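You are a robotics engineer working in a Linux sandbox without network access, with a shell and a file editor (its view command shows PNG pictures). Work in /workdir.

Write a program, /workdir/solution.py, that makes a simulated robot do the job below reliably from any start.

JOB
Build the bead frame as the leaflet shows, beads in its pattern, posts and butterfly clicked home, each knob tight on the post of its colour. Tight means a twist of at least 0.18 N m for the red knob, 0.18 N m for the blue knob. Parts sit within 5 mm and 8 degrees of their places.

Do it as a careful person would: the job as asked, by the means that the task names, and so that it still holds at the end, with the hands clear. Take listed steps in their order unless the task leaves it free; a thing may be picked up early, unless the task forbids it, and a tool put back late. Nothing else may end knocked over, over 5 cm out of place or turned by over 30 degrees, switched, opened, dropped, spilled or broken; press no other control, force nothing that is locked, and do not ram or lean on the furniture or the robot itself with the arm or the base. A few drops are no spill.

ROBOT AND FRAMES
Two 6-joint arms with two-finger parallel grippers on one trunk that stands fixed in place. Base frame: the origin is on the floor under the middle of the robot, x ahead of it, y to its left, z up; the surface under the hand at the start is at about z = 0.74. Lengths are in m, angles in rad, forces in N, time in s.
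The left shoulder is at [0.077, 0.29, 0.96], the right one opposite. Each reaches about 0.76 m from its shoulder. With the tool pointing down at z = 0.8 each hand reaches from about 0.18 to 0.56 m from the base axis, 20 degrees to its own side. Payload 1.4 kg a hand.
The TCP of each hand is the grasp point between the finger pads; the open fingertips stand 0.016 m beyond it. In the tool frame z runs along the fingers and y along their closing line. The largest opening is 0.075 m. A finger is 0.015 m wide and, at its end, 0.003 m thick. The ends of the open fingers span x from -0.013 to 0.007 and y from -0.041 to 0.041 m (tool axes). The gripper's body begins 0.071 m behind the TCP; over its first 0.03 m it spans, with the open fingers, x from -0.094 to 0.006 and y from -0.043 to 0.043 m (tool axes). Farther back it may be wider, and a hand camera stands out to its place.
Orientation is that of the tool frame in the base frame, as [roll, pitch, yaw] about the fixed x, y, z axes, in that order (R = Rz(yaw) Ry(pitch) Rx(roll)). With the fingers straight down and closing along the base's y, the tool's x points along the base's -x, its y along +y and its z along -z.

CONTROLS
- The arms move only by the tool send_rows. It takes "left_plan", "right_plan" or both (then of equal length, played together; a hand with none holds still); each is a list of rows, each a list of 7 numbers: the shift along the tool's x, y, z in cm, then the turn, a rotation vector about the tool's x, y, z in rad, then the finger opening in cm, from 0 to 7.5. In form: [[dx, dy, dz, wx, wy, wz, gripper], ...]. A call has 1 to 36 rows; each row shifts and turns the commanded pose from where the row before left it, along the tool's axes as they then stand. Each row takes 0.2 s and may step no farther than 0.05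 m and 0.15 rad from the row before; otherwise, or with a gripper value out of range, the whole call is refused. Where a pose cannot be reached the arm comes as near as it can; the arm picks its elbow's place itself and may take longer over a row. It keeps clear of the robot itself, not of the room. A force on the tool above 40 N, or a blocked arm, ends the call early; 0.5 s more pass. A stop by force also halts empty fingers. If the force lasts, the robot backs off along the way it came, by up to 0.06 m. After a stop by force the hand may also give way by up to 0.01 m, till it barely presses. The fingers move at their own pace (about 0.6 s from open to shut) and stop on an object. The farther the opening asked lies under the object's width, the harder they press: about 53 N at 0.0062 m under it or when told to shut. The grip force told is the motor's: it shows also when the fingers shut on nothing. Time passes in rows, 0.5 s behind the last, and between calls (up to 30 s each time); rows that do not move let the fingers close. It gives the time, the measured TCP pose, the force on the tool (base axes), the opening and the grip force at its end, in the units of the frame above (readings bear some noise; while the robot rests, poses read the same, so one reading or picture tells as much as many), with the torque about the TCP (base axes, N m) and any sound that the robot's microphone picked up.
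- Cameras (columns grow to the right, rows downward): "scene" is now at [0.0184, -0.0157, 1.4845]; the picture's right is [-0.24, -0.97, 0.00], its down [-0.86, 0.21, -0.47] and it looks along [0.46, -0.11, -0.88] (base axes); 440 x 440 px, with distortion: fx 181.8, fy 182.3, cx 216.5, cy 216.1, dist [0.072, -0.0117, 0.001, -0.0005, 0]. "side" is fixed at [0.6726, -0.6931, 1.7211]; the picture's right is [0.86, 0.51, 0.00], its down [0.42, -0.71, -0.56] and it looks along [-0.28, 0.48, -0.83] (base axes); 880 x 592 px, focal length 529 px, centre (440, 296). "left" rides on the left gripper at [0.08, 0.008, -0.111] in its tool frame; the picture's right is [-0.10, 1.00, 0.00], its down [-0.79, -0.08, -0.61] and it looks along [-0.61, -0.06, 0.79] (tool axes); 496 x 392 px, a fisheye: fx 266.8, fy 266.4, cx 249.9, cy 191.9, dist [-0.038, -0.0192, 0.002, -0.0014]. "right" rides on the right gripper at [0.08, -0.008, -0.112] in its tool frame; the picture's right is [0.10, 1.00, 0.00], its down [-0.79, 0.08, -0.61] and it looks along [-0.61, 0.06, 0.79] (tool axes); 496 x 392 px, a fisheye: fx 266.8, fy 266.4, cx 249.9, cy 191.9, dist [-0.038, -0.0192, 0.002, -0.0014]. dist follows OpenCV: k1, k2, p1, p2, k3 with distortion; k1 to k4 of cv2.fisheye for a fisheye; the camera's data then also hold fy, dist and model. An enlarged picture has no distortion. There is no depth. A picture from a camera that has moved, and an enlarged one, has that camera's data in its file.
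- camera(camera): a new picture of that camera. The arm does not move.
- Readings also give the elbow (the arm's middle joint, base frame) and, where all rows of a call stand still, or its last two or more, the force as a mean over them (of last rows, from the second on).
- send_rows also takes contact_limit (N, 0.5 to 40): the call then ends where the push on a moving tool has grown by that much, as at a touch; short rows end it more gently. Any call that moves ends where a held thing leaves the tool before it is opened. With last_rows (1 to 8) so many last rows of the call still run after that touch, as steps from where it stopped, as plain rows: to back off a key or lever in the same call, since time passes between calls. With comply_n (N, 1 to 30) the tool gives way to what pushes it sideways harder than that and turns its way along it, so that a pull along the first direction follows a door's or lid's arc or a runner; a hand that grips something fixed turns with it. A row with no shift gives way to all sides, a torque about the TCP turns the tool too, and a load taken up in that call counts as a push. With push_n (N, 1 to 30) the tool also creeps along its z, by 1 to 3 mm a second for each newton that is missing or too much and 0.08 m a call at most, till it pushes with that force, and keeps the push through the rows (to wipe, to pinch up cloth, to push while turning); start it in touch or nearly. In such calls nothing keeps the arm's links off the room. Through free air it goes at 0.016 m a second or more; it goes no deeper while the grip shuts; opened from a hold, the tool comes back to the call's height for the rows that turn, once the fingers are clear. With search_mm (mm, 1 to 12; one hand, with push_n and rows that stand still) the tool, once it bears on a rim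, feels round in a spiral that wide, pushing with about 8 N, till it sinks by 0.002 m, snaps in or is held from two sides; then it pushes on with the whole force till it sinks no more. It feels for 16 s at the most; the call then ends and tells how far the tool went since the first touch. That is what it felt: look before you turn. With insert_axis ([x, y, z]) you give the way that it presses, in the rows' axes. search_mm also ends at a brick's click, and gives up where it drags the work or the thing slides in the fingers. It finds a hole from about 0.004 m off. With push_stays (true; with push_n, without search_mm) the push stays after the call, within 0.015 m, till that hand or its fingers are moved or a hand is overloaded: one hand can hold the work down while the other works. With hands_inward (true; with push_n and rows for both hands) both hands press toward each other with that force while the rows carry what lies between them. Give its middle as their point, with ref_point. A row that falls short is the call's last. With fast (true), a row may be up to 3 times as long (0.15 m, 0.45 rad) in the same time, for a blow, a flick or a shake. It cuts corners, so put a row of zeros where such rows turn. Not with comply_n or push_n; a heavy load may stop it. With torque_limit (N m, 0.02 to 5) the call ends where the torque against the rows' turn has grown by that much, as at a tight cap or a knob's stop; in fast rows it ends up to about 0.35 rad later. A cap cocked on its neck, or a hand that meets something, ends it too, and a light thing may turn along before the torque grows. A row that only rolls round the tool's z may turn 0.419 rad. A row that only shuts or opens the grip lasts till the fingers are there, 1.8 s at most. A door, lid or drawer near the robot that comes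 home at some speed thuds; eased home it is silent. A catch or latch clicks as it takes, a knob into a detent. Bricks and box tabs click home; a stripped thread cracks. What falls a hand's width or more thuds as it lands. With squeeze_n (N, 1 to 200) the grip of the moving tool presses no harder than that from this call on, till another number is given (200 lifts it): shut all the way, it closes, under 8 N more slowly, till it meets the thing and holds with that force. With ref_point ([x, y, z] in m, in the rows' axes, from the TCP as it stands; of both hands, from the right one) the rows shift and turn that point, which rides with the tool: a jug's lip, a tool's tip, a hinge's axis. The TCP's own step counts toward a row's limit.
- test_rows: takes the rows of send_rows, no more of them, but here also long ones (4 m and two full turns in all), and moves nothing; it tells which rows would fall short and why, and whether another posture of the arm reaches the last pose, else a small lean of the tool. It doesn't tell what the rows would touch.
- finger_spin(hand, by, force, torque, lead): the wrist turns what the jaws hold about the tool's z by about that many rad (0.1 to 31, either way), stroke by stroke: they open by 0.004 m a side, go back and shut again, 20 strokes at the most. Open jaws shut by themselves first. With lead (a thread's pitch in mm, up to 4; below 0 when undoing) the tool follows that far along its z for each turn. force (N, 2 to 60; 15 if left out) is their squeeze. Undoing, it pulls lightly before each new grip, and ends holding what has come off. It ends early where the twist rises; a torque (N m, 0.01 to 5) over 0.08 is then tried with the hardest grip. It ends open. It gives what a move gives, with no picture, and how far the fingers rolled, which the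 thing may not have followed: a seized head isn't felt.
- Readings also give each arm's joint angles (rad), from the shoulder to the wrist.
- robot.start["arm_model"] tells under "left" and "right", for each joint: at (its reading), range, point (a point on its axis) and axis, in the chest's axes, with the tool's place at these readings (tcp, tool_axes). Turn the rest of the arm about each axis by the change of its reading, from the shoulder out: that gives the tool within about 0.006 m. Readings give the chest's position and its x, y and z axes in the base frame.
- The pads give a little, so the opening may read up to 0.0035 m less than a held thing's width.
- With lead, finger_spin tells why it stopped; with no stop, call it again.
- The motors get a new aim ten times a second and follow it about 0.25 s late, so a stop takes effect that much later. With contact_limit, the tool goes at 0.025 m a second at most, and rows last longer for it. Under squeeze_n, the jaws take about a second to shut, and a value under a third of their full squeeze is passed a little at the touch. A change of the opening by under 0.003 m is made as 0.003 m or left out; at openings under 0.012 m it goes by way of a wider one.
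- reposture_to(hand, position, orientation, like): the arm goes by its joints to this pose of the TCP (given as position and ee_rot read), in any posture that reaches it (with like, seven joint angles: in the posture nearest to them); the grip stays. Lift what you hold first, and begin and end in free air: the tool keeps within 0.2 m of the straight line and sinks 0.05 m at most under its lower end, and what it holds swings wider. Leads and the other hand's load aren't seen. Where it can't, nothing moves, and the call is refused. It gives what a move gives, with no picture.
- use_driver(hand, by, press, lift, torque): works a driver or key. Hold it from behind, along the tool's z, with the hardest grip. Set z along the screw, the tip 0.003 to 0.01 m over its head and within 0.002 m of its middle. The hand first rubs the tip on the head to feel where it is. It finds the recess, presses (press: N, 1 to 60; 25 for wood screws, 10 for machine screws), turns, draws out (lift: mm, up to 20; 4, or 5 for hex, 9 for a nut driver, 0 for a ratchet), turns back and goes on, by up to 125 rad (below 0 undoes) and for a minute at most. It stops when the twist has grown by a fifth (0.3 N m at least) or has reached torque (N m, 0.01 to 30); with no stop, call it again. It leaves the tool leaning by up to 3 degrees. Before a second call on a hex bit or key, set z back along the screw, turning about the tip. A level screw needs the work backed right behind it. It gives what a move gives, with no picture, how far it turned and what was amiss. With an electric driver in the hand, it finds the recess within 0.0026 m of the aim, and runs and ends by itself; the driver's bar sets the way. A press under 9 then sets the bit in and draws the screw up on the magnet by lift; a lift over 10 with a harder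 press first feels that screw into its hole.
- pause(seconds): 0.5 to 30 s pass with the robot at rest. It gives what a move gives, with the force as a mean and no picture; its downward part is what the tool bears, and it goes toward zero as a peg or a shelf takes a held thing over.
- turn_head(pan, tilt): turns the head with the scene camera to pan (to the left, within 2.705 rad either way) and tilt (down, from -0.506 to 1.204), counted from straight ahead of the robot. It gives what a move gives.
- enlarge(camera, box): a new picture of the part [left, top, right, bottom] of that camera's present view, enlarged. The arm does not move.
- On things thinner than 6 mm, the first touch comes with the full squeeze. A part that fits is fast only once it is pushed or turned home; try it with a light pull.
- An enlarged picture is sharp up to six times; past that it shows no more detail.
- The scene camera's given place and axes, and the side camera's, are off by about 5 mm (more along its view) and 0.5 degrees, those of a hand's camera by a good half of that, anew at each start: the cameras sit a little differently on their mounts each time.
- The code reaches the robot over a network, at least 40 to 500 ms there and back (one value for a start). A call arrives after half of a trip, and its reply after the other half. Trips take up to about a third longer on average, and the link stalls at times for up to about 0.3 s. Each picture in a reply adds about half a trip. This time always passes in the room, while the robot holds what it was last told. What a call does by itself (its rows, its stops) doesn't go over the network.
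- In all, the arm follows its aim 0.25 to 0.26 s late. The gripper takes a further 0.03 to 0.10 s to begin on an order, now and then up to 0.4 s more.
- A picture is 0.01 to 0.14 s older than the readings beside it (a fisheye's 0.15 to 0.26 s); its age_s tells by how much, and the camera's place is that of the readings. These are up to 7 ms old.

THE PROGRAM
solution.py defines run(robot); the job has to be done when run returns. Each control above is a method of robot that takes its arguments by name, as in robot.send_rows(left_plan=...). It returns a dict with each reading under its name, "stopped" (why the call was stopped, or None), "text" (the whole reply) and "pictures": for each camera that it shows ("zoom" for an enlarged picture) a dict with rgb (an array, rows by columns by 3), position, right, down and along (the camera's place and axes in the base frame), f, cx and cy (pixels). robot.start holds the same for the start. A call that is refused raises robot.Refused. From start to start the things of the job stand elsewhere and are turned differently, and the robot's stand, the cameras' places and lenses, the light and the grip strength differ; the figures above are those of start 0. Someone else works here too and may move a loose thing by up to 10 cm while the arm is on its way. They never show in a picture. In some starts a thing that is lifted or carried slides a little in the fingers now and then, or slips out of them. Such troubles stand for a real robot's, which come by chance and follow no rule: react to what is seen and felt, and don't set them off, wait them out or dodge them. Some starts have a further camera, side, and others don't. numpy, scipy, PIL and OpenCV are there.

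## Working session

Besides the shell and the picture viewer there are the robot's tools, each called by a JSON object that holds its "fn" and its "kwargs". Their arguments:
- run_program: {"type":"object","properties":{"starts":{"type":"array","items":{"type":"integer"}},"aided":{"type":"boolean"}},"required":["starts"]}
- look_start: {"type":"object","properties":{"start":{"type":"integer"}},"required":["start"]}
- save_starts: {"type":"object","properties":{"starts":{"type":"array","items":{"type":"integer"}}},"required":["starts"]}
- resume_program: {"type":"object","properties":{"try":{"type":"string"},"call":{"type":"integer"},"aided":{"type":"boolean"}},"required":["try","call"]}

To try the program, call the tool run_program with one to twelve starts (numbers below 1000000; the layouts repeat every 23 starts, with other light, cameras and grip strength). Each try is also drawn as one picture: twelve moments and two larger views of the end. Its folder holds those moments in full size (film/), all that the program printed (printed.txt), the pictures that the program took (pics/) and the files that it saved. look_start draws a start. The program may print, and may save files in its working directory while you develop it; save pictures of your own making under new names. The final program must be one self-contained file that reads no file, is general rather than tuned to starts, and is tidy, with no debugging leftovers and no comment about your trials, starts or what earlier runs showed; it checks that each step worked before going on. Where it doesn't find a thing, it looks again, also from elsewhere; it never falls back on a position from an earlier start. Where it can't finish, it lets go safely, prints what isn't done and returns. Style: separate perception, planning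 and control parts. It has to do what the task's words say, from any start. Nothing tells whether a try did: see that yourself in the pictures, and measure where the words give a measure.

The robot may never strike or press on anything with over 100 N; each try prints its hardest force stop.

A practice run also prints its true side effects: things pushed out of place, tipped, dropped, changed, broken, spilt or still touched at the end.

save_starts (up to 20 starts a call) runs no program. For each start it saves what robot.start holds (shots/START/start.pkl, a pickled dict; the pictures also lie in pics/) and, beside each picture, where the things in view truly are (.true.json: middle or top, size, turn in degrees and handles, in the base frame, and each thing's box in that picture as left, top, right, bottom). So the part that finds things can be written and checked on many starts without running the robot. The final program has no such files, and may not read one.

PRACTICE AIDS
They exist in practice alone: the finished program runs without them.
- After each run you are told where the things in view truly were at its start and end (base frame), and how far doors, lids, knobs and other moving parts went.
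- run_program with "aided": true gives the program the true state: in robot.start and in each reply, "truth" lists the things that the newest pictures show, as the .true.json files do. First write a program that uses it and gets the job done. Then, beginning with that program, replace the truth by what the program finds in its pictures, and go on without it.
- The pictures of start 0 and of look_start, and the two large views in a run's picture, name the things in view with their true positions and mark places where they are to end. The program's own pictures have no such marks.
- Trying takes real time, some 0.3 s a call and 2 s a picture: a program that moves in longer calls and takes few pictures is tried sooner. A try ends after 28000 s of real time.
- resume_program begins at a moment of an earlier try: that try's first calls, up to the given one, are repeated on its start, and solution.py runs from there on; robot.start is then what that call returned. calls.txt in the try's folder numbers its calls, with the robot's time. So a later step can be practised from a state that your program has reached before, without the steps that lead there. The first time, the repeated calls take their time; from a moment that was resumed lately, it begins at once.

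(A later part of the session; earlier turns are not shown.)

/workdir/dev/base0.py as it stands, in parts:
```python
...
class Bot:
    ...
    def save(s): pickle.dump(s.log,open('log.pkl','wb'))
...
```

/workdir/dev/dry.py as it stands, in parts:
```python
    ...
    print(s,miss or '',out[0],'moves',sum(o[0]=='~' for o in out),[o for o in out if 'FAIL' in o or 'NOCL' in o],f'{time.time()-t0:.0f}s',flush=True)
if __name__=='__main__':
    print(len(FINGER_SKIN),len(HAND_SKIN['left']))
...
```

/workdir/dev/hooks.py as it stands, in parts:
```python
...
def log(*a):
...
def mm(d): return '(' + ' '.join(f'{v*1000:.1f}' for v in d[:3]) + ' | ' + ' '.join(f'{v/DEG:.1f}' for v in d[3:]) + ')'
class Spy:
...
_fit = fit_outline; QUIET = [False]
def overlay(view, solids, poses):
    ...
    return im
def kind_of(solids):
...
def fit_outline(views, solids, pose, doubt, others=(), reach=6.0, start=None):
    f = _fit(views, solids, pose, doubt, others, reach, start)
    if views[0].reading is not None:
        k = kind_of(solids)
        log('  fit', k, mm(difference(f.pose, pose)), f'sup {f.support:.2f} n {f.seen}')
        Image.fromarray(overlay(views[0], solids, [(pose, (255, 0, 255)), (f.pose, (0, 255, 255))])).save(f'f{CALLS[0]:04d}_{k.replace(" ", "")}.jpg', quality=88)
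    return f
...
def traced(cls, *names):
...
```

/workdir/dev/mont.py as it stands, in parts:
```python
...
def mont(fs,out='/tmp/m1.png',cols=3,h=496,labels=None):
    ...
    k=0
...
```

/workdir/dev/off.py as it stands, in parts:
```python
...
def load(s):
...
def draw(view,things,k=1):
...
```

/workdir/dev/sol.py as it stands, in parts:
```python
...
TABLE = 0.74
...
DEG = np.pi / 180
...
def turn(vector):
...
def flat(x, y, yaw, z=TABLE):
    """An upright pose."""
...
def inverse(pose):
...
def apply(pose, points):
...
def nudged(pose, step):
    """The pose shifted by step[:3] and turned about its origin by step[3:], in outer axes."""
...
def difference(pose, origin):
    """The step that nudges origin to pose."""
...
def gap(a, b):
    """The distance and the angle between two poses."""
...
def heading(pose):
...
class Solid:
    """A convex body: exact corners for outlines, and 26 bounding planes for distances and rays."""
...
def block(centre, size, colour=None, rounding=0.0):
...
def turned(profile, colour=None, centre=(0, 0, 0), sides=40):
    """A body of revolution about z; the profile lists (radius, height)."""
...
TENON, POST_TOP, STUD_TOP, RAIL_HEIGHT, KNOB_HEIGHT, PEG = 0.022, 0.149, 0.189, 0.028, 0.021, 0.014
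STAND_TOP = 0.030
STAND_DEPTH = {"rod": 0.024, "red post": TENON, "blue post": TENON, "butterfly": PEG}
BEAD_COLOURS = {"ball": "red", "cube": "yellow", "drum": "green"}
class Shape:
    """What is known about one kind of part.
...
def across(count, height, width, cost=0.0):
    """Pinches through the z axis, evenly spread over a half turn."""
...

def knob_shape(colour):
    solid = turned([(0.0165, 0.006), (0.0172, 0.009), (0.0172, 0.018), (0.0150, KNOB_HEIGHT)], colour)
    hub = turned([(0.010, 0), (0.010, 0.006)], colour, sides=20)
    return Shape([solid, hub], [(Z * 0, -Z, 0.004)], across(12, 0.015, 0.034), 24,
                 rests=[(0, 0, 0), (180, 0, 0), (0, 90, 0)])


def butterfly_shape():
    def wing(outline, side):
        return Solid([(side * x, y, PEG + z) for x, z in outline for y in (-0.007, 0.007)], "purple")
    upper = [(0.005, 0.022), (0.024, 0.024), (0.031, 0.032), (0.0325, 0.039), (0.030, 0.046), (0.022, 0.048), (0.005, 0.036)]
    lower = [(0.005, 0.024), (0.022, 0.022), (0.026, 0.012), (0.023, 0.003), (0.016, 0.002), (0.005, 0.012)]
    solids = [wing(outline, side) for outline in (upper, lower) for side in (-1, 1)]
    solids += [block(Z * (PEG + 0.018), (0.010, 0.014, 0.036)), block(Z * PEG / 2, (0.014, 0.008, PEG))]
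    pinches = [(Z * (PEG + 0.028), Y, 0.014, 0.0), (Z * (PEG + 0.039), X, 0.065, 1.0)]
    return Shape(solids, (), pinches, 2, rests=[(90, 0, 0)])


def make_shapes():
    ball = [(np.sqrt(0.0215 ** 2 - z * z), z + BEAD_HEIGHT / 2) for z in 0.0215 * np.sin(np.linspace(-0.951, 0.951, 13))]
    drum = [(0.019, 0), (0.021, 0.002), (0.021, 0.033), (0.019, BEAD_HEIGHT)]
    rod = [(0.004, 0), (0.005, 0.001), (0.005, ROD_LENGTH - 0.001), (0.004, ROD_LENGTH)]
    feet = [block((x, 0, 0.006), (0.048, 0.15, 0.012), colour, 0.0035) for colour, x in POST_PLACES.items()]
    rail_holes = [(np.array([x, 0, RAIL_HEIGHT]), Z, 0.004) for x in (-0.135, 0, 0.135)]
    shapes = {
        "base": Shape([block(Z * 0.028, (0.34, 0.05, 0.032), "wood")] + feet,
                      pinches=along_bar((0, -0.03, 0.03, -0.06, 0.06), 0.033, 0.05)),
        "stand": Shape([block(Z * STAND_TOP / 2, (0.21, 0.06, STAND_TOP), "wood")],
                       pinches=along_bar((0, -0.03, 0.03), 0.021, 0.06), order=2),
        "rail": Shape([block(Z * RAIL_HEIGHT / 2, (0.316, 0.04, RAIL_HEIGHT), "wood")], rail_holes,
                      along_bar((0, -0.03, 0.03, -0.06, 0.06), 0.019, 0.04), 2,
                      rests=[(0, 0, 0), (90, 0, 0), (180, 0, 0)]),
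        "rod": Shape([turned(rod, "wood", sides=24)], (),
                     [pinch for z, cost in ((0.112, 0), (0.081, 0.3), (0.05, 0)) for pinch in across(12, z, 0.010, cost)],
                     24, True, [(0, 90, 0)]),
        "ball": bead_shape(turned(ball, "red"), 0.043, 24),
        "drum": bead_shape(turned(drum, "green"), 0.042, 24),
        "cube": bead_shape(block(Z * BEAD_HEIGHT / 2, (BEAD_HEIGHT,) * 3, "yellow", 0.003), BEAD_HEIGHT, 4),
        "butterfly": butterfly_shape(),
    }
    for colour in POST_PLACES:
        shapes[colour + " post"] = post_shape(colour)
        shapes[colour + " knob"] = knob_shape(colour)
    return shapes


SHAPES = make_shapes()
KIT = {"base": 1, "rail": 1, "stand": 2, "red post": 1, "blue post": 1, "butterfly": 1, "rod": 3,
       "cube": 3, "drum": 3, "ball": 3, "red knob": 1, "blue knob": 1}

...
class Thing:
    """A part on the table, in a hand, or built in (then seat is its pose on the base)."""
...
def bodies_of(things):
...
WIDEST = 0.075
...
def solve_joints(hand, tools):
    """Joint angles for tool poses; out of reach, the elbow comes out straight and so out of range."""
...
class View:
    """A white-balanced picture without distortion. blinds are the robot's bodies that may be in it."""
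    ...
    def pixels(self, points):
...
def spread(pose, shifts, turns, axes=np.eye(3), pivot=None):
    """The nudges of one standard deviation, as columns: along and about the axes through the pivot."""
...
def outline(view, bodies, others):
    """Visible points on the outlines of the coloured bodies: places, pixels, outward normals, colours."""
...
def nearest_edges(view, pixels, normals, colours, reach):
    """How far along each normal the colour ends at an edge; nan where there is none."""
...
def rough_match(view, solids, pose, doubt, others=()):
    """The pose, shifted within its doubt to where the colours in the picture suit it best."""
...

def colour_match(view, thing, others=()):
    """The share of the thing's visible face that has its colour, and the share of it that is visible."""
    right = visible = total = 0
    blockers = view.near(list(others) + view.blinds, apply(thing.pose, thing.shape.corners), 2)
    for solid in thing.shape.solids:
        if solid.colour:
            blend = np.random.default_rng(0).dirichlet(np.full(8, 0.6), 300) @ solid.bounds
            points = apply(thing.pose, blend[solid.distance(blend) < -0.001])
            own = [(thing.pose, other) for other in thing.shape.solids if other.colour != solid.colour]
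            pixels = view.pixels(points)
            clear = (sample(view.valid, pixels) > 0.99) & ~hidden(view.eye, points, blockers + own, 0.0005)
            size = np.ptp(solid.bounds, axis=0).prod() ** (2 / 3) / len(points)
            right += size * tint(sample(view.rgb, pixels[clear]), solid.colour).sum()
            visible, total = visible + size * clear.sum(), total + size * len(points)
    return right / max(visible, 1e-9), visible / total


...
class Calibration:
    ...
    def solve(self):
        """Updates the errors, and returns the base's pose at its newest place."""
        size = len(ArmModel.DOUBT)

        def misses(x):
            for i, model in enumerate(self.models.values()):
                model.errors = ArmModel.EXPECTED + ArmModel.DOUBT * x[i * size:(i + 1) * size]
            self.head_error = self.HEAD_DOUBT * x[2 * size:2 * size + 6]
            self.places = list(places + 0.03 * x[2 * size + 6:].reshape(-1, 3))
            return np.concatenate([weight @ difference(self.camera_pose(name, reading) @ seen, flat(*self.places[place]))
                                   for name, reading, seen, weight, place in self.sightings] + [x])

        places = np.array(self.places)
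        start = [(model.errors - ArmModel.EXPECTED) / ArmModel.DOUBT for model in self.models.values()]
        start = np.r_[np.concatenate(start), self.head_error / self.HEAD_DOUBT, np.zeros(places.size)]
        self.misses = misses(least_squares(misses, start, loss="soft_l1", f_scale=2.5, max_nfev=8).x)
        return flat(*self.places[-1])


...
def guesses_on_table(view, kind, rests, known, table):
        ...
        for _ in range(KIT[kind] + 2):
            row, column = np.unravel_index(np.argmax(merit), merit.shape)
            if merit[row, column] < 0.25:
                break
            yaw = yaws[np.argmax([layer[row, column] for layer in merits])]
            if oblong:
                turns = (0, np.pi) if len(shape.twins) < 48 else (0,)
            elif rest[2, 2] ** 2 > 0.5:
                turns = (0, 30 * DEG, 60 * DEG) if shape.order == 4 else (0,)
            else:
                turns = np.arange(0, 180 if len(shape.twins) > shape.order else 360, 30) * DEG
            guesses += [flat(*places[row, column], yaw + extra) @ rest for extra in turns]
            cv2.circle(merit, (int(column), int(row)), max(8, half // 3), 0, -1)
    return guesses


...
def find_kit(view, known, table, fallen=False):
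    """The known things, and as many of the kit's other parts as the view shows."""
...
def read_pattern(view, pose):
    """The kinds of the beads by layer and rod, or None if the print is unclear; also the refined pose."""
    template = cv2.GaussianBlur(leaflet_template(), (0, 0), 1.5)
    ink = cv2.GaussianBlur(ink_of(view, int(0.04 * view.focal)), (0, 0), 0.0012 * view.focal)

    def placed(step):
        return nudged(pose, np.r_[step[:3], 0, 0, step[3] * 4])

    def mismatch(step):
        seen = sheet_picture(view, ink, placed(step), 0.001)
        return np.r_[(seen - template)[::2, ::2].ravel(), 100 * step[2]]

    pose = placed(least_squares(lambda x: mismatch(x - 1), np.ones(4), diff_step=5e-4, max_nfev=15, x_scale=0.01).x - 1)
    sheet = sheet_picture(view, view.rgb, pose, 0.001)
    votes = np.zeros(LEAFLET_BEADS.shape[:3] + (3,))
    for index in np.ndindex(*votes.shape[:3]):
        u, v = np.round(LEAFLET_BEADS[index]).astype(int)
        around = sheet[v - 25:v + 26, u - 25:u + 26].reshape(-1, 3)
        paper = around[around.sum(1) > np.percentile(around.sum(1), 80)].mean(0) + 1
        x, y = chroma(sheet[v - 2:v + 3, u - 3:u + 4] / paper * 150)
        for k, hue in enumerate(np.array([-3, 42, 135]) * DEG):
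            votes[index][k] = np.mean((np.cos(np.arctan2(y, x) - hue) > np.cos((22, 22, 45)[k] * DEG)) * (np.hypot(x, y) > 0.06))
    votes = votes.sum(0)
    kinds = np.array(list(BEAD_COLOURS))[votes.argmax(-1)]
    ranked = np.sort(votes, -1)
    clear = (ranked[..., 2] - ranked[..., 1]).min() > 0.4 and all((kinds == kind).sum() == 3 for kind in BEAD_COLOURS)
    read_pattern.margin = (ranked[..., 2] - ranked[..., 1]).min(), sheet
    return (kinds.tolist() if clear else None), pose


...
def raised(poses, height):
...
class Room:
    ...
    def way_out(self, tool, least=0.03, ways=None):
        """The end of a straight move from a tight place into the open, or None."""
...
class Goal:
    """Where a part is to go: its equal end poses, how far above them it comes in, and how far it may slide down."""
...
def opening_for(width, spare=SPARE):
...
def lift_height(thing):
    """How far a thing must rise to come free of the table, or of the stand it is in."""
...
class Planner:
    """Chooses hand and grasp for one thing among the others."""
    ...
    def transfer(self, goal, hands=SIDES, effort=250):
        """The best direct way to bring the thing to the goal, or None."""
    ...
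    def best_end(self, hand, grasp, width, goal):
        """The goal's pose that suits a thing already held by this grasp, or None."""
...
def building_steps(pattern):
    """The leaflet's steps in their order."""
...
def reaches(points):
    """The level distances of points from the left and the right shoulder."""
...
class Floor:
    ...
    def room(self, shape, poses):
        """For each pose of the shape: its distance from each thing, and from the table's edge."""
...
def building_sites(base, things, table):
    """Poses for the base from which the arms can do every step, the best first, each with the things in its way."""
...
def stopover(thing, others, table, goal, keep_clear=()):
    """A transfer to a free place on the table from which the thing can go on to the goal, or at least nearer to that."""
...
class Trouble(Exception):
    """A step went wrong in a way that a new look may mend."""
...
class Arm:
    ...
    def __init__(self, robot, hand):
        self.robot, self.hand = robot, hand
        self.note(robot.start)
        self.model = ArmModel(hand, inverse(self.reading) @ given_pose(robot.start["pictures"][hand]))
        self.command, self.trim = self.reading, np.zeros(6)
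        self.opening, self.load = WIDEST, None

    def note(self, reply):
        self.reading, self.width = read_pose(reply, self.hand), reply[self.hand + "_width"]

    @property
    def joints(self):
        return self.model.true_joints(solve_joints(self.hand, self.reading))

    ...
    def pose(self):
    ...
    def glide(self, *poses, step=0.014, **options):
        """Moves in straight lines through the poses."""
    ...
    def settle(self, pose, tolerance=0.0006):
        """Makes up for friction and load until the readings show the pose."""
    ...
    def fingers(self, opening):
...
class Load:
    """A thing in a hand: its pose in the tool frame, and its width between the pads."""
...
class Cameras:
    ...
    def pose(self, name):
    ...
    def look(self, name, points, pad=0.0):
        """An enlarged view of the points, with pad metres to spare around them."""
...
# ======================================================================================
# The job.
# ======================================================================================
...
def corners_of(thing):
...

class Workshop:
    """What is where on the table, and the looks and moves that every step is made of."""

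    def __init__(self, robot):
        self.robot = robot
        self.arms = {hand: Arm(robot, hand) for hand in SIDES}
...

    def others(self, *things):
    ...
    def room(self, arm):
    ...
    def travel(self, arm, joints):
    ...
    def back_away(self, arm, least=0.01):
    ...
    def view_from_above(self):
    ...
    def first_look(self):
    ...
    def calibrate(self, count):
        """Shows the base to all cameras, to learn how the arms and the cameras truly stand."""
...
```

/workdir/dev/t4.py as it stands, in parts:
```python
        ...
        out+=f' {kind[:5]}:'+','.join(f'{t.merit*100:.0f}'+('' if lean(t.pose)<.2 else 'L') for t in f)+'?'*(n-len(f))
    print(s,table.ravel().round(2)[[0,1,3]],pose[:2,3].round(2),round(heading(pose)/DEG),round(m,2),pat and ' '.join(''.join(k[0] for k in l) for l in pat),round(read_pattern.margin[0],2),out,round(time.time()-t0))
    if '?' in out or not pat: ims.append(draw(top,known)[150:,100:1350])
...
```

View /tmp/m1.png

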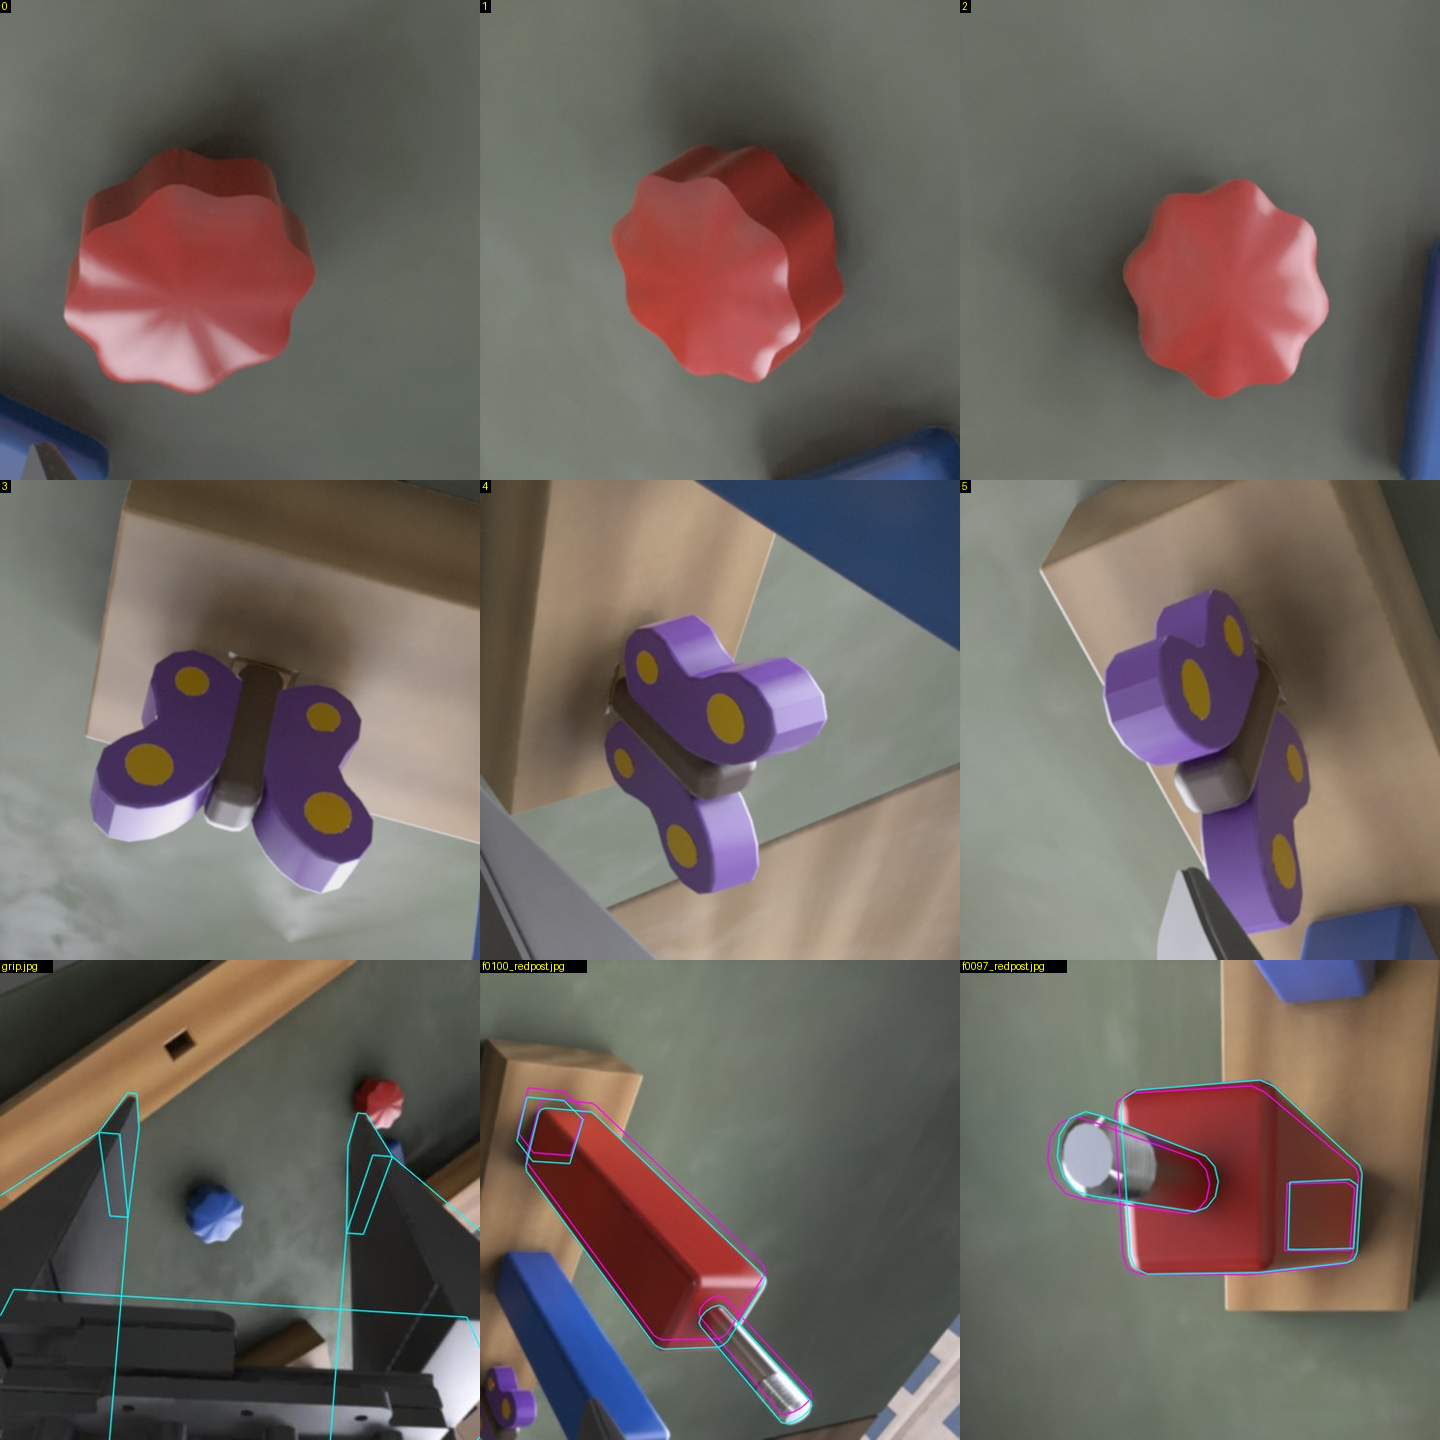

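```bash
cd /workdir/dev && cat > shp.py <<'E'
from off import *
def views_of(tag,run='013_start0'):
    out=[]
    for v in pickle.load(open(f'../runs/{run}/views.pkl','rb')):
        if v['tag']==tag:
            w=View(v['rgb'],v['focal'],v['middle'],v['pose']);w.thing=v['thing'];w.blinds=v.get('blinds',[]);out.append(w)
    return out
def sdist(poly,pts):
    e=np.roll(poly,-1,0)-poly;n=np.c_[e[:,1],-e[:,0]];L=np.linalg.norm(n,axis=1);k=L>1e-6;n=n[k]/L[k,None]
    return ((pts[:,None]-poly[k])*n).sum(-1).max(1)
def sil(v,pose,s):
    p=v.pixels(apply(pose,s.corners));return p[cv2.convexHull(p.astype(np.float32),returnPoints=False)[:,0]]
def fit_shape(views,make,p0,sig,psig=(1.5,1.5,1.5,.4,.4,.4),reaches=(12,8,6,4,3,2,2),shared=True):
    p0=np.array(p0,float);sig=np.array(sig,float);n=len(p0);x=np.zeros(n+6*len(views)+3)
    ps=np.array(psig)*np.repeat((.001,DEG),3)
    def un(x):
        c=x[-3:]*(.005,.005,.3)
        return p0+sig*x[:n],[nudged(nudged(v.thing,np.r_[c[:2],0,0,0,c[2]]),x[n+6*i:n+6*i+6]*ps) for i,v in enumerate(views)]
    for reach in reaches:
        p,poses=un(x);S=make(p);obs=[]
        for i,v in enumerate(views):
            for j,s in enumerate(S):
                if not s.colour: continue
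                pts,px,nm,col=outline(v,[(poses[i],s)],[(poses[i],o) for o in S if o is not s]+v.blinds)
                if not len(pts): continue
                o=nearest_edges(v,px,nm,col,reach);k=~np.isnan(o)
                if k.any(): obs.append((i,j,px[k]+nm[k]*o[k,None]))
        def res(x):
            p,poses=un(x);S=make(p)
            return np.concatenate([sdist(sil(views[i],poses[i],S[j]),q) for i,j,q in obs]+[x*2])
        r=least_squares(res,x,loss='soft_l1',f_scale=reach/3,max_nfev=8,diff_step=None);x=r.x
    p,poses=un(x);print('p',p.round(2),'rms',np.sqrt(np.median(r.fun[:-len(x)]**2)).round(2),len(r.fun))
    for i in range(len(views)): print('  ',(x[n+6*i:n+6*i+6]*psig).round(1),(poses[i][:3,3]*1000).round(1))
    return [draw(v,[(ps_,s) for s in make(p)]) for v,ps_ in zip(views,poses)]
def oval(cx,cz,a,b,ang,side,t,n=24):
    u=np.arange(n)*2*np.pi/n;c,s=np.cos(ang*DEG),np.sin(ang*DEG)
    x=cx+a*np.cos(u)*c-b*np.sin(u)*s;z=cz+a*np.cos(u)*s+b*np.sin(u)*c
    return Solid([(side*xx/1000,y*t/2000,PEG+zz/1000) for xx,zz in zip(x,z) for y in(-1,1)],'purple')
def fly(p): return [oval(*p[k:k+5],side,p[10]) for k in(0,5) for side in(-1,1)]+[block(Z*(PEG+.019),(.010,.015,.038),None,.003)]
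def knob(p):
    R,a,h,lo=p/1000;S=[turned([(R-2*a+.0003,lo),(R-2*a+.0003,h)],'red')]
    for k in range(4):
        u=np.linspace(-13,13,9)*DEG;r=R-a+a*np.cos(8*u);u=u+k*np.pi/4
        S.append(Solid([(s*rr*np.cos(uu),s*rr*np.sin(uu),z) for rr,uu in zip(r,u) for s in(-1,1) for z in(lo,h)],'red'))
    return S
if __name__=='__main__':
    ims=[]
    V=views_of('butterfly');P=flat(0.4960+.0045,-0.599,0)
    m=np.mean([v.thing[:3,3] for v in V],0);yaw=np.mean([heading(v.thing) for v in V])
    for v in V: v.thing=flat(m[0],m[1],yaw,TABLE+STAND_TOP-PEG)
    ims+=fit_shape(V,fly,[19,35,15,12,45,15,14,12,10,-45,14],[3,3,3,3,20]*2+[1],reaches=(25,18,12,8,6,4,3,2,2))
    V=views_of('red knob');m=np.mean([v.thing[:3,3] for v in V],0)
    for v in V: v.thing=flat(m[0],m[1],63*DEG)
    ims+=fit_shape(V,knob,[17.5,1.1,19,0],[.2,.4,2,1.],reaches=(25,18,12,8,6,4,3,2,2))
    mont(ims,cols=3,h=480)
E
python3 shp.py
```

```text
p [ 19.34  37.26  14.78  10.35  42.56  13.59  14.87  13.05  11.16 -52.37  10.79] rms 0.64 484
   [-0.1  1.6 -0.9 -0.4  0.1  0.2] [ 497.7 -596.4  755.1]
   [ 0.9 -2.   2.3 -0.7  0.5 -0.3] [ 498.7 -599.9  758.3]
   [-1.3  0.1  0.5 -0.4  0.1  0. ] [ 496.5 -597.9  756.5]
p [18.09  1.12 18.19  4.76] rms 0.32 221
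   [ 0.2  0.5 -0.3 -0.1  0.  -0. ] [ 356.6 -310.7  739.7]
   [-0.9  0.   0.3 -0.1  0.   0. ] [ 355.5 -311.2  740.3]
   [ 0.4 -1.2  1.  -0.1 -0.   0. ] [ 356.8 -312.4  741. ]
```

View /tmp/m1.png

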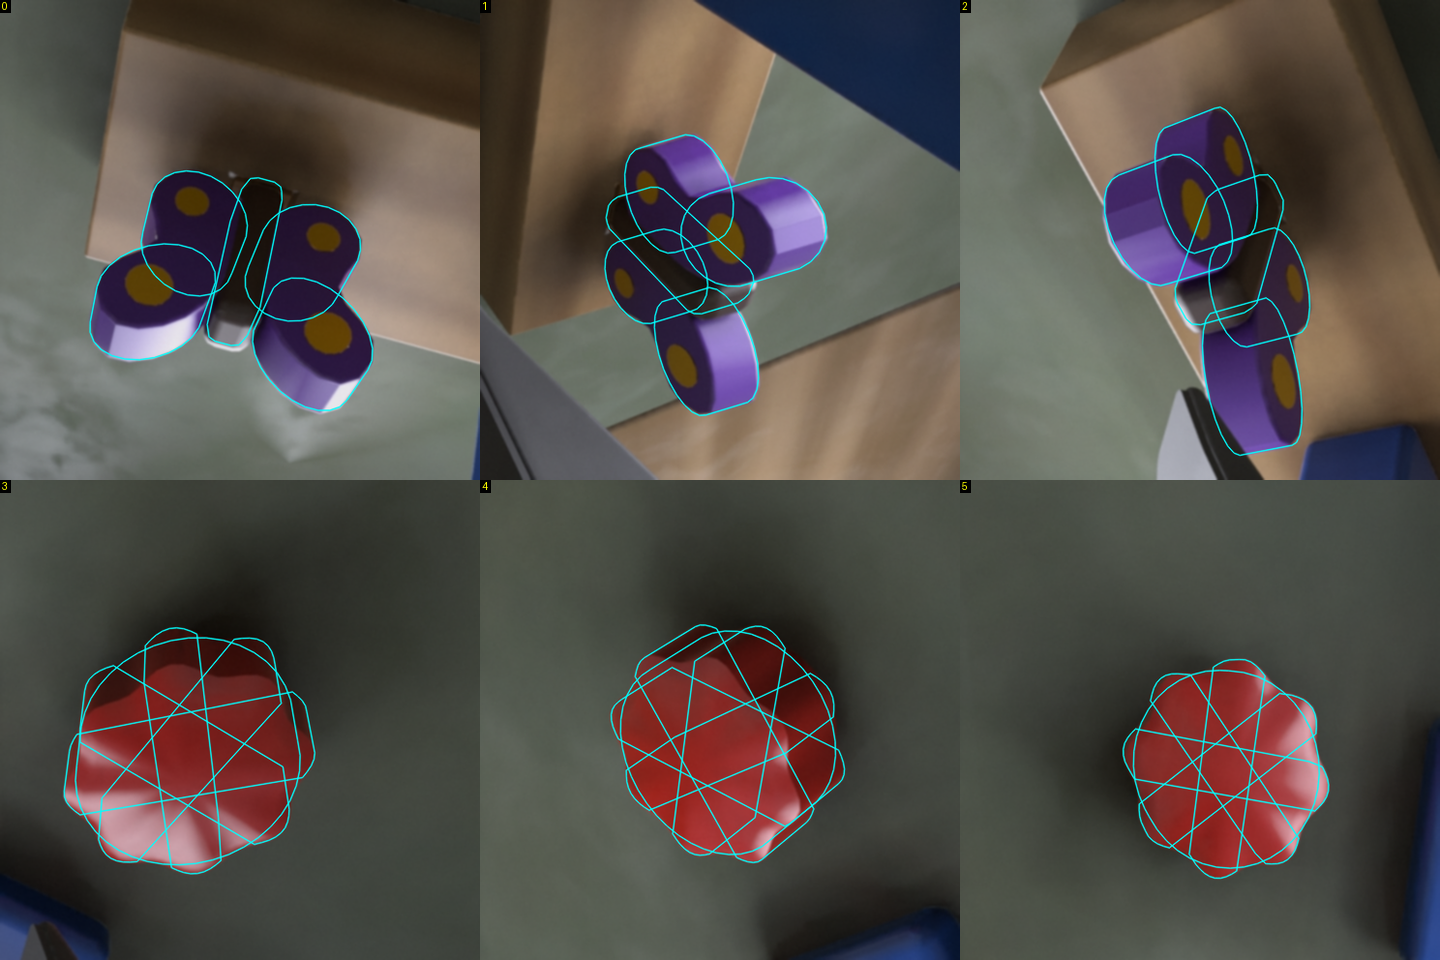

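```bash
cd /workdir && python3 - <<'E'
p='src/b_parts.py';s=open(p).read()
a=s.index('def knob_shape');b=s.index('def make_shapes')
s=s[:a]+'''def knob_shape(colour):
    heights = (0.0076, KNOB_HEIGHT)
    angles = np.linspace(-13, 13, 5) * DEG
    lobe = (0.0166 + 0.0011 * np.cos(8 * angles)) * np.exp(1j * angles)
    lobes = [Solid([(p.real, p.imag, z) for p in np.r_[lobe, -lobe] * 1j ** (i / 2) for z in heights], colour)
             for i in range(4)]
    solids = [turned([(0.0158, z) for z in heights], colour)] + lobes + [turned([(0.009, 0), (0.009, 0.0076)], sides=12)]
    return Shape(solids, [(Z * 0, -Z, 0.004)], across(12, 0.015, 0.034), 8, rests=[(0, 0, 0), (180, 0, 0), (0, 90, 0)])


def butterfly_shape():
    def wing(middle, long, short, slope, side):
        angles = np.arange(20) * np.pi / 10
        rim = middle + (long * np.cos(angles) + 1j * short * np.sin(angles)) * np.exp(1j * slope * DEG)
        return Solid([(side * p.real, y, PEG + p.imag) for p in rim for y in (-0.0054, 0.0054)], "purple")

    ovals = [(0.0193 + 0.0373j, 0.0148, 0.0104, 43), (0.0136 + 0.0149j, 0.0131, 0.0112, -52)]
    solids = [wing(*oval, side) for oval in ovals for side in (-1, 1)]
    solids += [block(Z * (PEG + 0.0195), (0.010, 0.015, 0.039), None, 0.003), block(Z * PEG / 2, (0.014, 0.008, PEG))]
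    pinches = [(Z * (PEG + 0.028), Y, 0.015, 0.0), (Z * (PEG + 0.040), X, 0.064, 1.0)]
    return Shape(solids, (), pinches, 2, rests=[(90, 0, 0)])


'''+s[b:]
open(p,'w').write(s)
p='src/e_survey.py';s=open(p).read()
s=s.replace("turns = (0, 30 * DEG, 60 * DEG) if shape.order == 4 else (0,)","turns = np.arange(3 if shape.order < 24 else 1) * 120 * DEG / shape.order")
s=s.replace('''    read_pattern.margin = (ranked[..., 2] - ranked[..., 1]).min(), sheet\n''','')
open(p,'w').write(s)
p='dev/t4.py';s=open(p).read()
s=s.replace("round(read_pattern.margin[0],2),","")
open(p,'w').write(s)
p='src/d_vision.py';s=open(p).read()
s=s.replace('''def colour_match(''','''def locate(view, solids, pose, doubt, others=(), turns=(0,)):
    """The best fit within the doubt: from the pose itself or its rough match, also turned about its z."""
    reach = np.clip(0.003 * view.focal / np.linalg.norm(pose[:3, 3] - view.eye), 6, 16)
    best = None
    for start, angle in itertools.product((rough_match(view, solids, pose, doubt, others), pose), turns):
        fit = fit_outline([view], solids, pose @ turn(Z * angle), doubt, others, reach, start @ turn(Z * angle))
        best = fit if best is None or fit.support > best.support else best
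        if best.support > 0.85:
            break
    return best


def colour_match(''')
s=s.replace("self.misses = misses(least_squares","misses(least_squares")
open(p,'w').write(s)

p='src/g_control.py';s=open(p).read()
s=s.replace('''        self.robot, self.hand = robot, hand
        self.note(robot.start)''','''        self.robot, self.hand, self.load = robot, hand, None
        self.note(robot.start)''')
s=s.replace("self.opening, self.load = WIDEST, None","self.opening = WIDEST")
s=s.replace('''reply[self.hand + "_width"]

''','''reply[self.hand + "_width"]
        if self.load:
            self.load.thing.pose = self.pose @ self.load.pose

''')
open(p,'w').write(s)

s=open('src/h_job.py').read()
s=s.replace("# The job.","# The workshop: the looks and moves that every step is made of.")
s=s.replace('''    """What is where on the table, and the looks and moves that every step is made of."""''','''    """Knows what is where on the table, and handles single things."""''')
s+='''
    def examine(self, name, thing, doubt, pad=0.012):
        """Fits a thing to a new view of the place where it should be."""
        view = self.cameras.look(name, corners_of(thing), pad)
        turns = np.array([0, 1, -1]) * 15 * DEG if "knob" in thing.kind else (0,)
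        return locate(view, thing.shape.solids, thing.pose, doubt, bodies_of(self.others(thing)), turns)

    def find_again(self, arm, thing):
        """Measures a resting thing with the hand's camera; returns how far it is from where it was expected."""
        loose = 0.03 if thing.kind in STAND_DEPTH else 0.006
        doubt = spread(thing.pose, (0.004, 0.004, 0.002), (loose, loose, 0.08), pivot=thing.centre)
        fit = self.examine(arm.hand, thing, doubt)
        if fit.support < 0.5:
            raise Trouble(f"the {thing.kind} is not where it was seen")
        before, thing.pose = thing.centre, fit.pose
        return np.linalg.norm(thing.centre - before)

    def check_load(self, arm):
        """Measures how the load sits between the fingers."""
        load, tool = arm.load, arm.pose
        round_ = 0.1 if load.thing.shape.order > 4 else 0.005
        doubt = spread(load.thing.pose, (0.003, 0.001, 0.002), (0.008, 0.04, 0.008), tool[:3, :3], tool[:3, 3])
        fit = self.examine(arm.hand, load.thing, doubt)
        if fit.support > 0.5:
            load.thing.pose, load.pose = fit.pose, inverse(arm.pose) @ fit.pose
        return fit.support > 0.5

    def set_base(self, pose):
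        self.base.pose = pose
        for thing in self.things:
            if thing.seat is not None:
                thing.pose = pose @ thing.seat

    def check_frame(self, arm):
        """Measures the base, with the posts and the rail if they are on it, in the hand's camera."""
        firm = [thing for thing in self.things if thing.seat is not None and thing.kind.endswith(("post", "rail"))]
        solids = self.base.shape.solids + [Solid(apply(thing.seat, solid.corners), solid.colour)
                                           for thing in firm for solid in thing.shape.solids]
        view = self.cameras.look(arm.hand, np.vstack([corners_of(thing) for thing in firm + [self.base]]), 0.01)
        doubt = spread(self.base.pose, (0.004, 0.004, 0.003), (0.008, 0.008, 0.015))
        fit = locate(view, solids, self.base.pose, doubt, bodies_of(self.others(self.base, *firm)))
        if fit.support < 0.5:
            raise Trouble("the frame is not where it was seen")
        self.set_base(fit.pose)

    # ---- handling ----

    def take(self, plan):
        arm, thing = self.arms[plan.hand], plan.thing
        arm.fingers(opening_for(plan.width))
        standoff = self.room(arm).way_out(thing.pose @ plan.grasp)
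        approach = inverse(thing.pose @ plan.grasp) @ standoff
        self.travel(arm, solve_joints(arm.hand, standoff))
        before = thing.pose
        if self.find_again(arm, thing) > 0.012:
            raise Trouble(f"the {thing.kind} has been moved")
        tool = thing.pose @ nearest_twin(thing, before) @ plan.grasp
        arm.glide(tool @ approach)
        arm.settle(tool @ approach, 0.0015)
        arm.glide(tool)
        arm.settle(tool, 0.001)
        arm.fingers(0)
        if abs(arm.width + 0.0015 - plan.width) > 0.005:
            raise Trouble(f"the {arm.hand} hand has missed the {thing.kind}")
        arm.load = Load(thing, inverse(tool) @ thing.pose, plan.width)
        arm.glide(raised(tool, lift_height(thing)), step=0.01)
        return arm

    def let_go(self, arm):
        """Opens the fingers a little and backs away."""
        load, arm.load = arm.load, None
        arm.fingers(opening_for(load.width, 0.005))
        self.back_away(arm, 0.03)
        return load.thing

    def put_down(self, arm, pose):
        thing = arm.load.thing
        self.travel(arm, solve_joints(arm.hand, raised(pose, 0.028) @ inverse(arm.load.pose)))
        self.check_load(arm)
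        tool = pose @ nearest_twin(Thing(thing.kind, pose), thing.pose) @ inverse(arm.load.pose)
        arm.glide(raised(tool, 0.010))
        arm.settle(raised(tool, 0.010), 0.0015)
        arm.glide(raised(tool, -0.002), step=0.005)
        thing = self.let_go(arm)
        thing.pose = pose
        self.find_again(arm, thing)
'''
s=s.replace('''class Workshop:''','''def nearest_twin(thing, pose):
    """The turn that leaves the thing looking the same and brings it nearest to the pose."""
    twins = thing.shape.twins
    if thing.shape.order > 4:
        twins = twins[::thing.shape.order]
        rest = inverse(thing.pose)[None] @ pose
        twins = np.array([twin @ turn(Z * heading(inverse(twin) @ rest[0])) for twin in twins])
    return min(twins, key=lambda twin: gap(thing.pose @ twin, pose)[1])


class Workshop:''')
open('src/h_workshop.py','w').write(s)
E
rm src/h_job.py
cat > src/i_job.py <<'E'
# ======================================================================================
# The job.
# ======================================================================================

class Job(Workshop):
    def __init__(self, robot):
        super().__init__(robot)
        self.steps = []

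    def prepare(self):
        self.first_look()
        self.steps = building_steps(self.pattern)
        self.calibrate(6)
        self.margin = 0.02
        self.things = find_kit(self.view_from_above(), self.things[:1], self.table)
        self.base = self.loose("base")[0]

    def shift_thing(self, plan):
        self.put_down(self.take(plan), plan.end)

    def set_up_base(self):
        site, in_way = building_sites(self.base, self.things, self.table)[0]
        for thing in in_way:
            goal = next(step for step in self.steps if step.kind == thing.kind).goal(site)
            self.shift_thing(stopover(thing, self.others(thing), self.table, goal, [Thing("base", site)]))
        self.shift_thing(Planner(self.base, self.others(self.base)).transfer(Goal([site], 0.02)))
        self.calibrate(3)

    def fetch(self, step):
        """Takes a part for the step into a hand that can build it in."""
        goal = step.goal(self.base.pose)
        for _ in range(3):
            loose = sorted(self.loose(step.kind), key=lambda thing: reaches(thing.centre).min())
            plans = [plan for thing in loose if (plan := Planner(thing, self.others(thing)).transfer(goal))]
            if plans:
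                return self.take(min(plans, key=lambda plan: plan.cost))
            plans = (stopover(thing, self.others(thing), self.table, goal) for thing in loose)
            plan = next(filter(None, plans), None)
            if plan is None:
                break
            self.shift_thing(plan)
        raise Trouble(f"no {step.kind} can be brought to its place")

    def hover(self, arm, step):
        """Brings the load to just above its place; returns its seat on the base."""
        load = arm.load
        planner, goal = Planner(load.thing, self.others(load.thing)), step.goal(self.base.pose)
        end = planner.best_end(arm.hand, inverse(load.pose), load.width, goal)
        if end is None:
            raise Trouble(f"the {load.thing.kind} sits too far askew in the hand")
        seat = inverse(self.base.pose) @ end

        def above(extra=0.0):
            end = self.base.pose @ seat
            end = end @ nearest_twin(Thing(step.kind, end), load.thing.pose) if load.thing.shape.order > 4 and not extra else end
            return raised(end, goal.rise + extra) @ inverse(load.pose)

        self.travel(arm, solve_joints(arm.hand, above(0.02)))
        self.check_load(arm)
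        self.check_frame(arm)
        for _ in range(4):
            arm.glide(above())
            arm.settle(above())
            self.check_load(arm)
            self.check_frame(arm)
            if np.linalg.norm(difference(load.thing.pose, raised(self.base.pose @ seat, goal.rise))[:2]) < 0.0007:
                break
        return seat
E
cat >> dev/hooks.py <<'E'
def checkpoint(w, tag=''):
    class P(pickle.Pickler):
        def persistent_id(s, o):
            if isinstance(o, Spy): return 'robot'
            if isinstance(o, Shape): return next(k for k, v in SHAPES.items() if v is o)
            if isinstance(o, type) and o.__name__ in globals(): return 'class ' + o.__name__
    import io
    for l in w.cameras.lenses.values(): l['rgb'] = np.zeros(l['rgb'].shape[:2] + (0,), np.uint8)
    f = io.BytesIO(); P(f, 2).dump(w); open(f'ck{CALLS[0]:04d}.pkl', 'wb').write(f.getvalue()); log('CHECKPOINT', tag)
def restore(robot, blob, call):
    import io
    class U(pickle.Unpickler):
        def persistent_load(s, k): return robot if k == 'robot' else globals()[k[6:]] if k.startswith('class ') else SHAPES[k]
    CALLS[0] = call
    return U(io.BytesIO(zlib.decompress(base64.b64decode(blob)))).load()
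def snap(w, name, points, pad, tag):
    v = w.cameras.look(name, points, pad); Image.fromarray(np.clip(v.raw, 0, 255).astype(np.uint8)).save(f's{CALLS[0]:04d}_{tag}.jpg', quality=90); return v
_locate = locate
def fit_outline(*a, **k): return _fit(*a, **k)
def locate(view, solids, pose, doubt, others=(), turns=(0,)):
    f = _locate(view, solids, pose, doubt, others, turns); k = kind_of(solids)
    log('  fit', k, mm(difference(f.pose, pose)), f'sup {f.support:.2f} n {f.seen}')
    Image.fromarray(overlay(view, solids, [(pose, (255, 0, 255)), (f.pose, (0, 255, 255))])).save(f'f{CALLS[0]:04d}_{k.replace(" ", "")}.jpg', quality=88)
    return f
RESUME = None
E
cat > build.sh <<'E'
#!/bin/bash
# ./build.sh [dev files] [runs/X/ckNNNN.pkl]: joins src/*.py into solution.py (and dev/sol.py for offline tests)
cd /workdir
python3 - "$@" <<'PY'
import sys,glob,base64,zlib
s='\n\n'.join(open(f).read().rstrip('\n')+'\n' for f in sorted(glob.glob('src/*.py')))
open('dev/sol.py','w').write(s)
if sys.argv[1:]!=['-n']:
    for f in sys.argv[1:]:
        if f.endswith('.pkl'): s+=f"\nRESUME=({base64.b64encode(zlib.compress(open(f,'rb').read()))!r},{int(f[-8:-4])})\n"
        else: s+='\n\n'+open(f).read()
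    open('solution.py','w').write(s)
    compile(s,'solution.py','exec')
PY
E
cat > dev/exp2.py <<'E'
traced(Workshop,'take','put_down','let_go')
traced(Job,'hover')
def run(robot):
    try:
        if RESUME: w = restore(Spy(robot), *RESUME)
        else:
            w = Job(Spy(robot)); w.prepare(); checkpoint(w,'prepared')
            w.set_up_base(); checkpoint(w,'base')
            arm=w.fetch(w.steps[0]); checkpoint(w,'rod')
            w.seat=w.hover(arm,w.steps[0]); checkpoint(w,'hover')
    except Exception:
        log(traceback.format_exc()); print(traceback.format_exc()[-600:])
E
./build.sh dev/hooks.py dev/exp2.py; cat runs/013_start0/calls.txt | sed -n '1,6p;100,110p' | cut -c1-150; cd dev; python3 t4.py 1 2 3 4 5 6 2>&1 | head -6
```

```text
1 5.7 s send_rows
2 11.1 s send_rows
3 12.4 s turn_head
4 12.6 s camera
5 12.9 s enlarge
6 13.3 s enlarge
100 173.5 s enlarge
101 175.9 s send_rows
102 176.2 s enlarge
103 176.5 s enlarge
104 179.8 s send_rows
105 180.1 s enlarge
106 180.4 s enlarge
107 180.9 s enlarge
1 [ 0.24 -0.7   0.49] [ 0.69 -0.04] -1 0.62 None  base:90 rail:94 stand:65,55 red p:81 blue :89 butte:? rod:85,93,68 cube:98,88,88 drum:100,78? ball:102,102,95 red k:92 blue :91 8
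2 [ 0.2 -0.9  0.3] [ 0.63 -0.26] 1 0.55 bcd dbc cdb  base:87 rail:103 stand:94,99 red p:90 blue :73 butte:70 rod:100,94,52 cube:102,95,90 drum:92,90,82 ball:105,105,102 red k:90 blue :83 8
3 [ 0.24 -0.61  0.59] [ 0.65 -0.07] -2 0.63 bcd dbc cdb  base:82 rail:99 stand:81,78 red p:96 blue :95 butte:60 rod:100,91,83 cube:105,102,98 drum:95,95,92 ball:105,105,102 red k:69 blue :86 7
4 [ 0.23 -0.67  0.53] [ 0.66 -0.16] 8 0.65 bcd dbc cdb  base:89 rail:103 stand:85,87 red p:90 blue :94 butte:70 rod:97,97,95 cube:95,90,78 drum:100,98? ball:105,102,95 red k:86 blue :92 7
5 [ 0.23 -0.75  0.45] [ 0.68 -0.15] -4 0.62 bcd dbc cdb  base:88 rail:102 stand:77? red p:93 blue :? butte:? rod:100,97,89 cube:95,95,59 drum:90,88,85 ball:105,105,90 red k:66 blue :81 7
6 [ 0.24 -0.67  0.55] [ 0.64 -0.02] -4 0.62 bcd dbc cdb  base:89 rail:102 stand:72,64 red p:91 blue :94 butte:51 rod:81,93,57 cube:105,100,100 drum:88,85,85 ball:105,105,100 red k:93 blue :91 6
```

{"fn": "run_program", "kwargs": {"starts": [0]}}

```text
start 0: the program ran to its end; ended at 292 s after 183 calls; force stops 0; side effects: bf rod0 is still touched; picture: runs/014_start0/film.png
truly, at the start (base frame, m): frame base middle [0.468, -0.183, 0.762], turned -91.0 degrees; wooden rod middle [0.537, 0.181, 0.827], turned 177.0 degrees; wooden rod middle [0.534, 0.116, 0.827], turned 177.0 degrees; wooden rod middle [0.531, 0.051, 0.827], turned 177.0 degrees; ball bead middle [0.288, -0.102, 0.757], turned -140.0 degrees; ball bead middle [0.399, 0.05, 0.757], turned -10.0 degrees; ball bead middle [0.624, 0.166, 0.757], turned -168.0 degrees; cube bead middle [0.289, 0.246, 0.757], turned -87.0 degrees; cube bead middle [0.319, 0.364, 0.757], turned 53.0 degrees; cube bead middle [0.502, 0.268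, 0.757], turned -24.0 degrees; drum bead middle [0.478, 0.343, 0.757], turned -124.0 degrees; drum bead middle [0.228, 0.032, 0.757], turned 132.0 degrees; drum bead middle [0.369, 0.294, 0.757], turned 169.0 degrees; top rail middle [0.247, -0.426, 0.754], turned -82.0 degrees; red post middle [0.524, -0.452, 0.843], turned -101.0 degrees; red knob middle [0.352, -0.306, 0.75], turned 63.0 degrees
truly, at the end (base frame, m): frame base middle [0.275, 0.007, 0.762], turned -89.0 degrees; wooden rod middle [0.279, 0.077, 0.87], turned 63.0 degrees; wooden rod middle [0.534, 0.116, 0.827], turned 177.0 degrees; wooden rod middle [0.531, 0.051, 0.827], turned 177.0 degrees; ball bead middle [0.434, 0.225, 0.757], turned -144.0 degrees; ball bead middle [0.399, 0.05, 0.757], turned -10.0 degrees; ball bead middle [0.624, 0.166, 0.757], turned -168.0 degrees; cube bead middle [0.289, 0.246, 0.757], turned -87.0 degrees; cube bead middle [0.319, 0.364, 0.757], turned 53.0 degrees; cube bead middle [0.502, 0.268, 0.757], turned -24.0 degrees; drum bead middle [0.478, 0.343, 0.757], turned -124.0 degrees; drum bead middle [0.373, -0.24, 0.761], turned 88.0 degrees; drum bead middle [0.369, 0.294, 0.757], turned 169.0 degrees; top rail middle [0.247, -0.426, 0.754], turned -82.0 degrees; red post middle [0.524, -0.452, 0.843], turned -101.0 degrees; red knob middle [0.352, -0.306, 0.75], turned 63.0 degrees
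```

```bash
cd /workdir/runs/014_start0 && cut -c1-300 log.txt; python3 ../../dev/mont.py 6 265 $(ls f0*.jpg | tail -24)
```

```text
[60 91s] CHECKPOINT prepared
[60 91s] take left
[63 114s]   fit drum (-3.9 -2.4 2.8 | -0.5 1.0 -0.4) sup 1.00 n 181
[71 124s] put_down left 
[75 129s]   fit drum (2.6 -0.6 1.2 | 0.1 -1.3 0.3) sup 0.92 n 158
[79 134s] let_go left
[83 137s]   fit drum (-0.4 -5.9 5.7 | -0.0 0.2 -2.4) sup 0.68 n 173
[83 137s] take left
[87 144s]   fit ball (-0.5 -1.0 2.7 | 0.0 0.0 1.3) sup 0.98 n 161
[93 152s] put_down left 
[95 155s]   fit ball (-0.1 -1.2 1.5 | 0.0 0.8 -0.2) sup 0.77 n 126
[97 158s] let_go left
[100 162s]   fit ball (-0.6 1.5 -1.3 | 0.0 0.0 1.3) sup 0.99 n 160
[100 162s] take right
[105 173s]   fit base (-0.2 -1.1 -0.4 | 0.4 -0.0 -0.0) sup 0.95 n 219
[111 181s] put_down right 
[114 186s]   fit base (-0.1 0.2 -0.1 | 0.1 0.3 -0.1) sup 0.99 n 85
[118 192s] let_go right
[122 195s]   fit base (-1.0 0.6 1.9 | 0.8 -0.1 0.3) sup 0.95 n 216
[140 244s] CHECKPOINT base
[140 244s] take left
[145 258s]   fit rod (-3.3 -2.4 1.6 | 0.1 -0.1 -2.0) sup 0.96 n 97
[152 267s] CHECKPOINT rod
[152 267s] hover left rod
[155 272s]   fit rod (-5.5 -2.4 1.0 | 1.3 -0.1 0.0) sup 0.97 n 39
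[156 272s]   fit base (-1.4 -0.4 -0.3 | -0.2 0.4 -0.4) sup 0.97 n 268
[162 277s]   fit rod (-2.6 -1.4 0.6 | 0.4 -0.2 -0.0) sup 0.97 n 29
[163 277s]   fit base (0.1 0.0 0.2 | 0.0 -0.1 0.1) sup 0.97 n 266
[169 282s]   fit rod (0.6 1.5 -0.0 | 0.9 -0.9 -0.0) sup 1.00 n 28
[170 282s]   fit base (1.4 0.9 -0.3 | 0.0 -0.0 0.2) sup 0.97 n 264
[175 286s]   fit rod (-0.1 0.2 0.1 | 0.7 -0.6 0.0) sup 0.97 n 30
[176 286s]   fit base (-0.3 0.2 -0.1 | 0.0 0.0 0.0) sup 0.97 n 262
[182 290s]   fit rod (3.3 2.6 -0.9 | -0.8 -0.8 -0.0) sup 0.87 n 31
[183 290s]   fit base (-0.6 -0.4 -0.3 | 0.0 -0.1 -0.2) sup 0.97 n 264
[183 290s] CHECKPOINT hover
```

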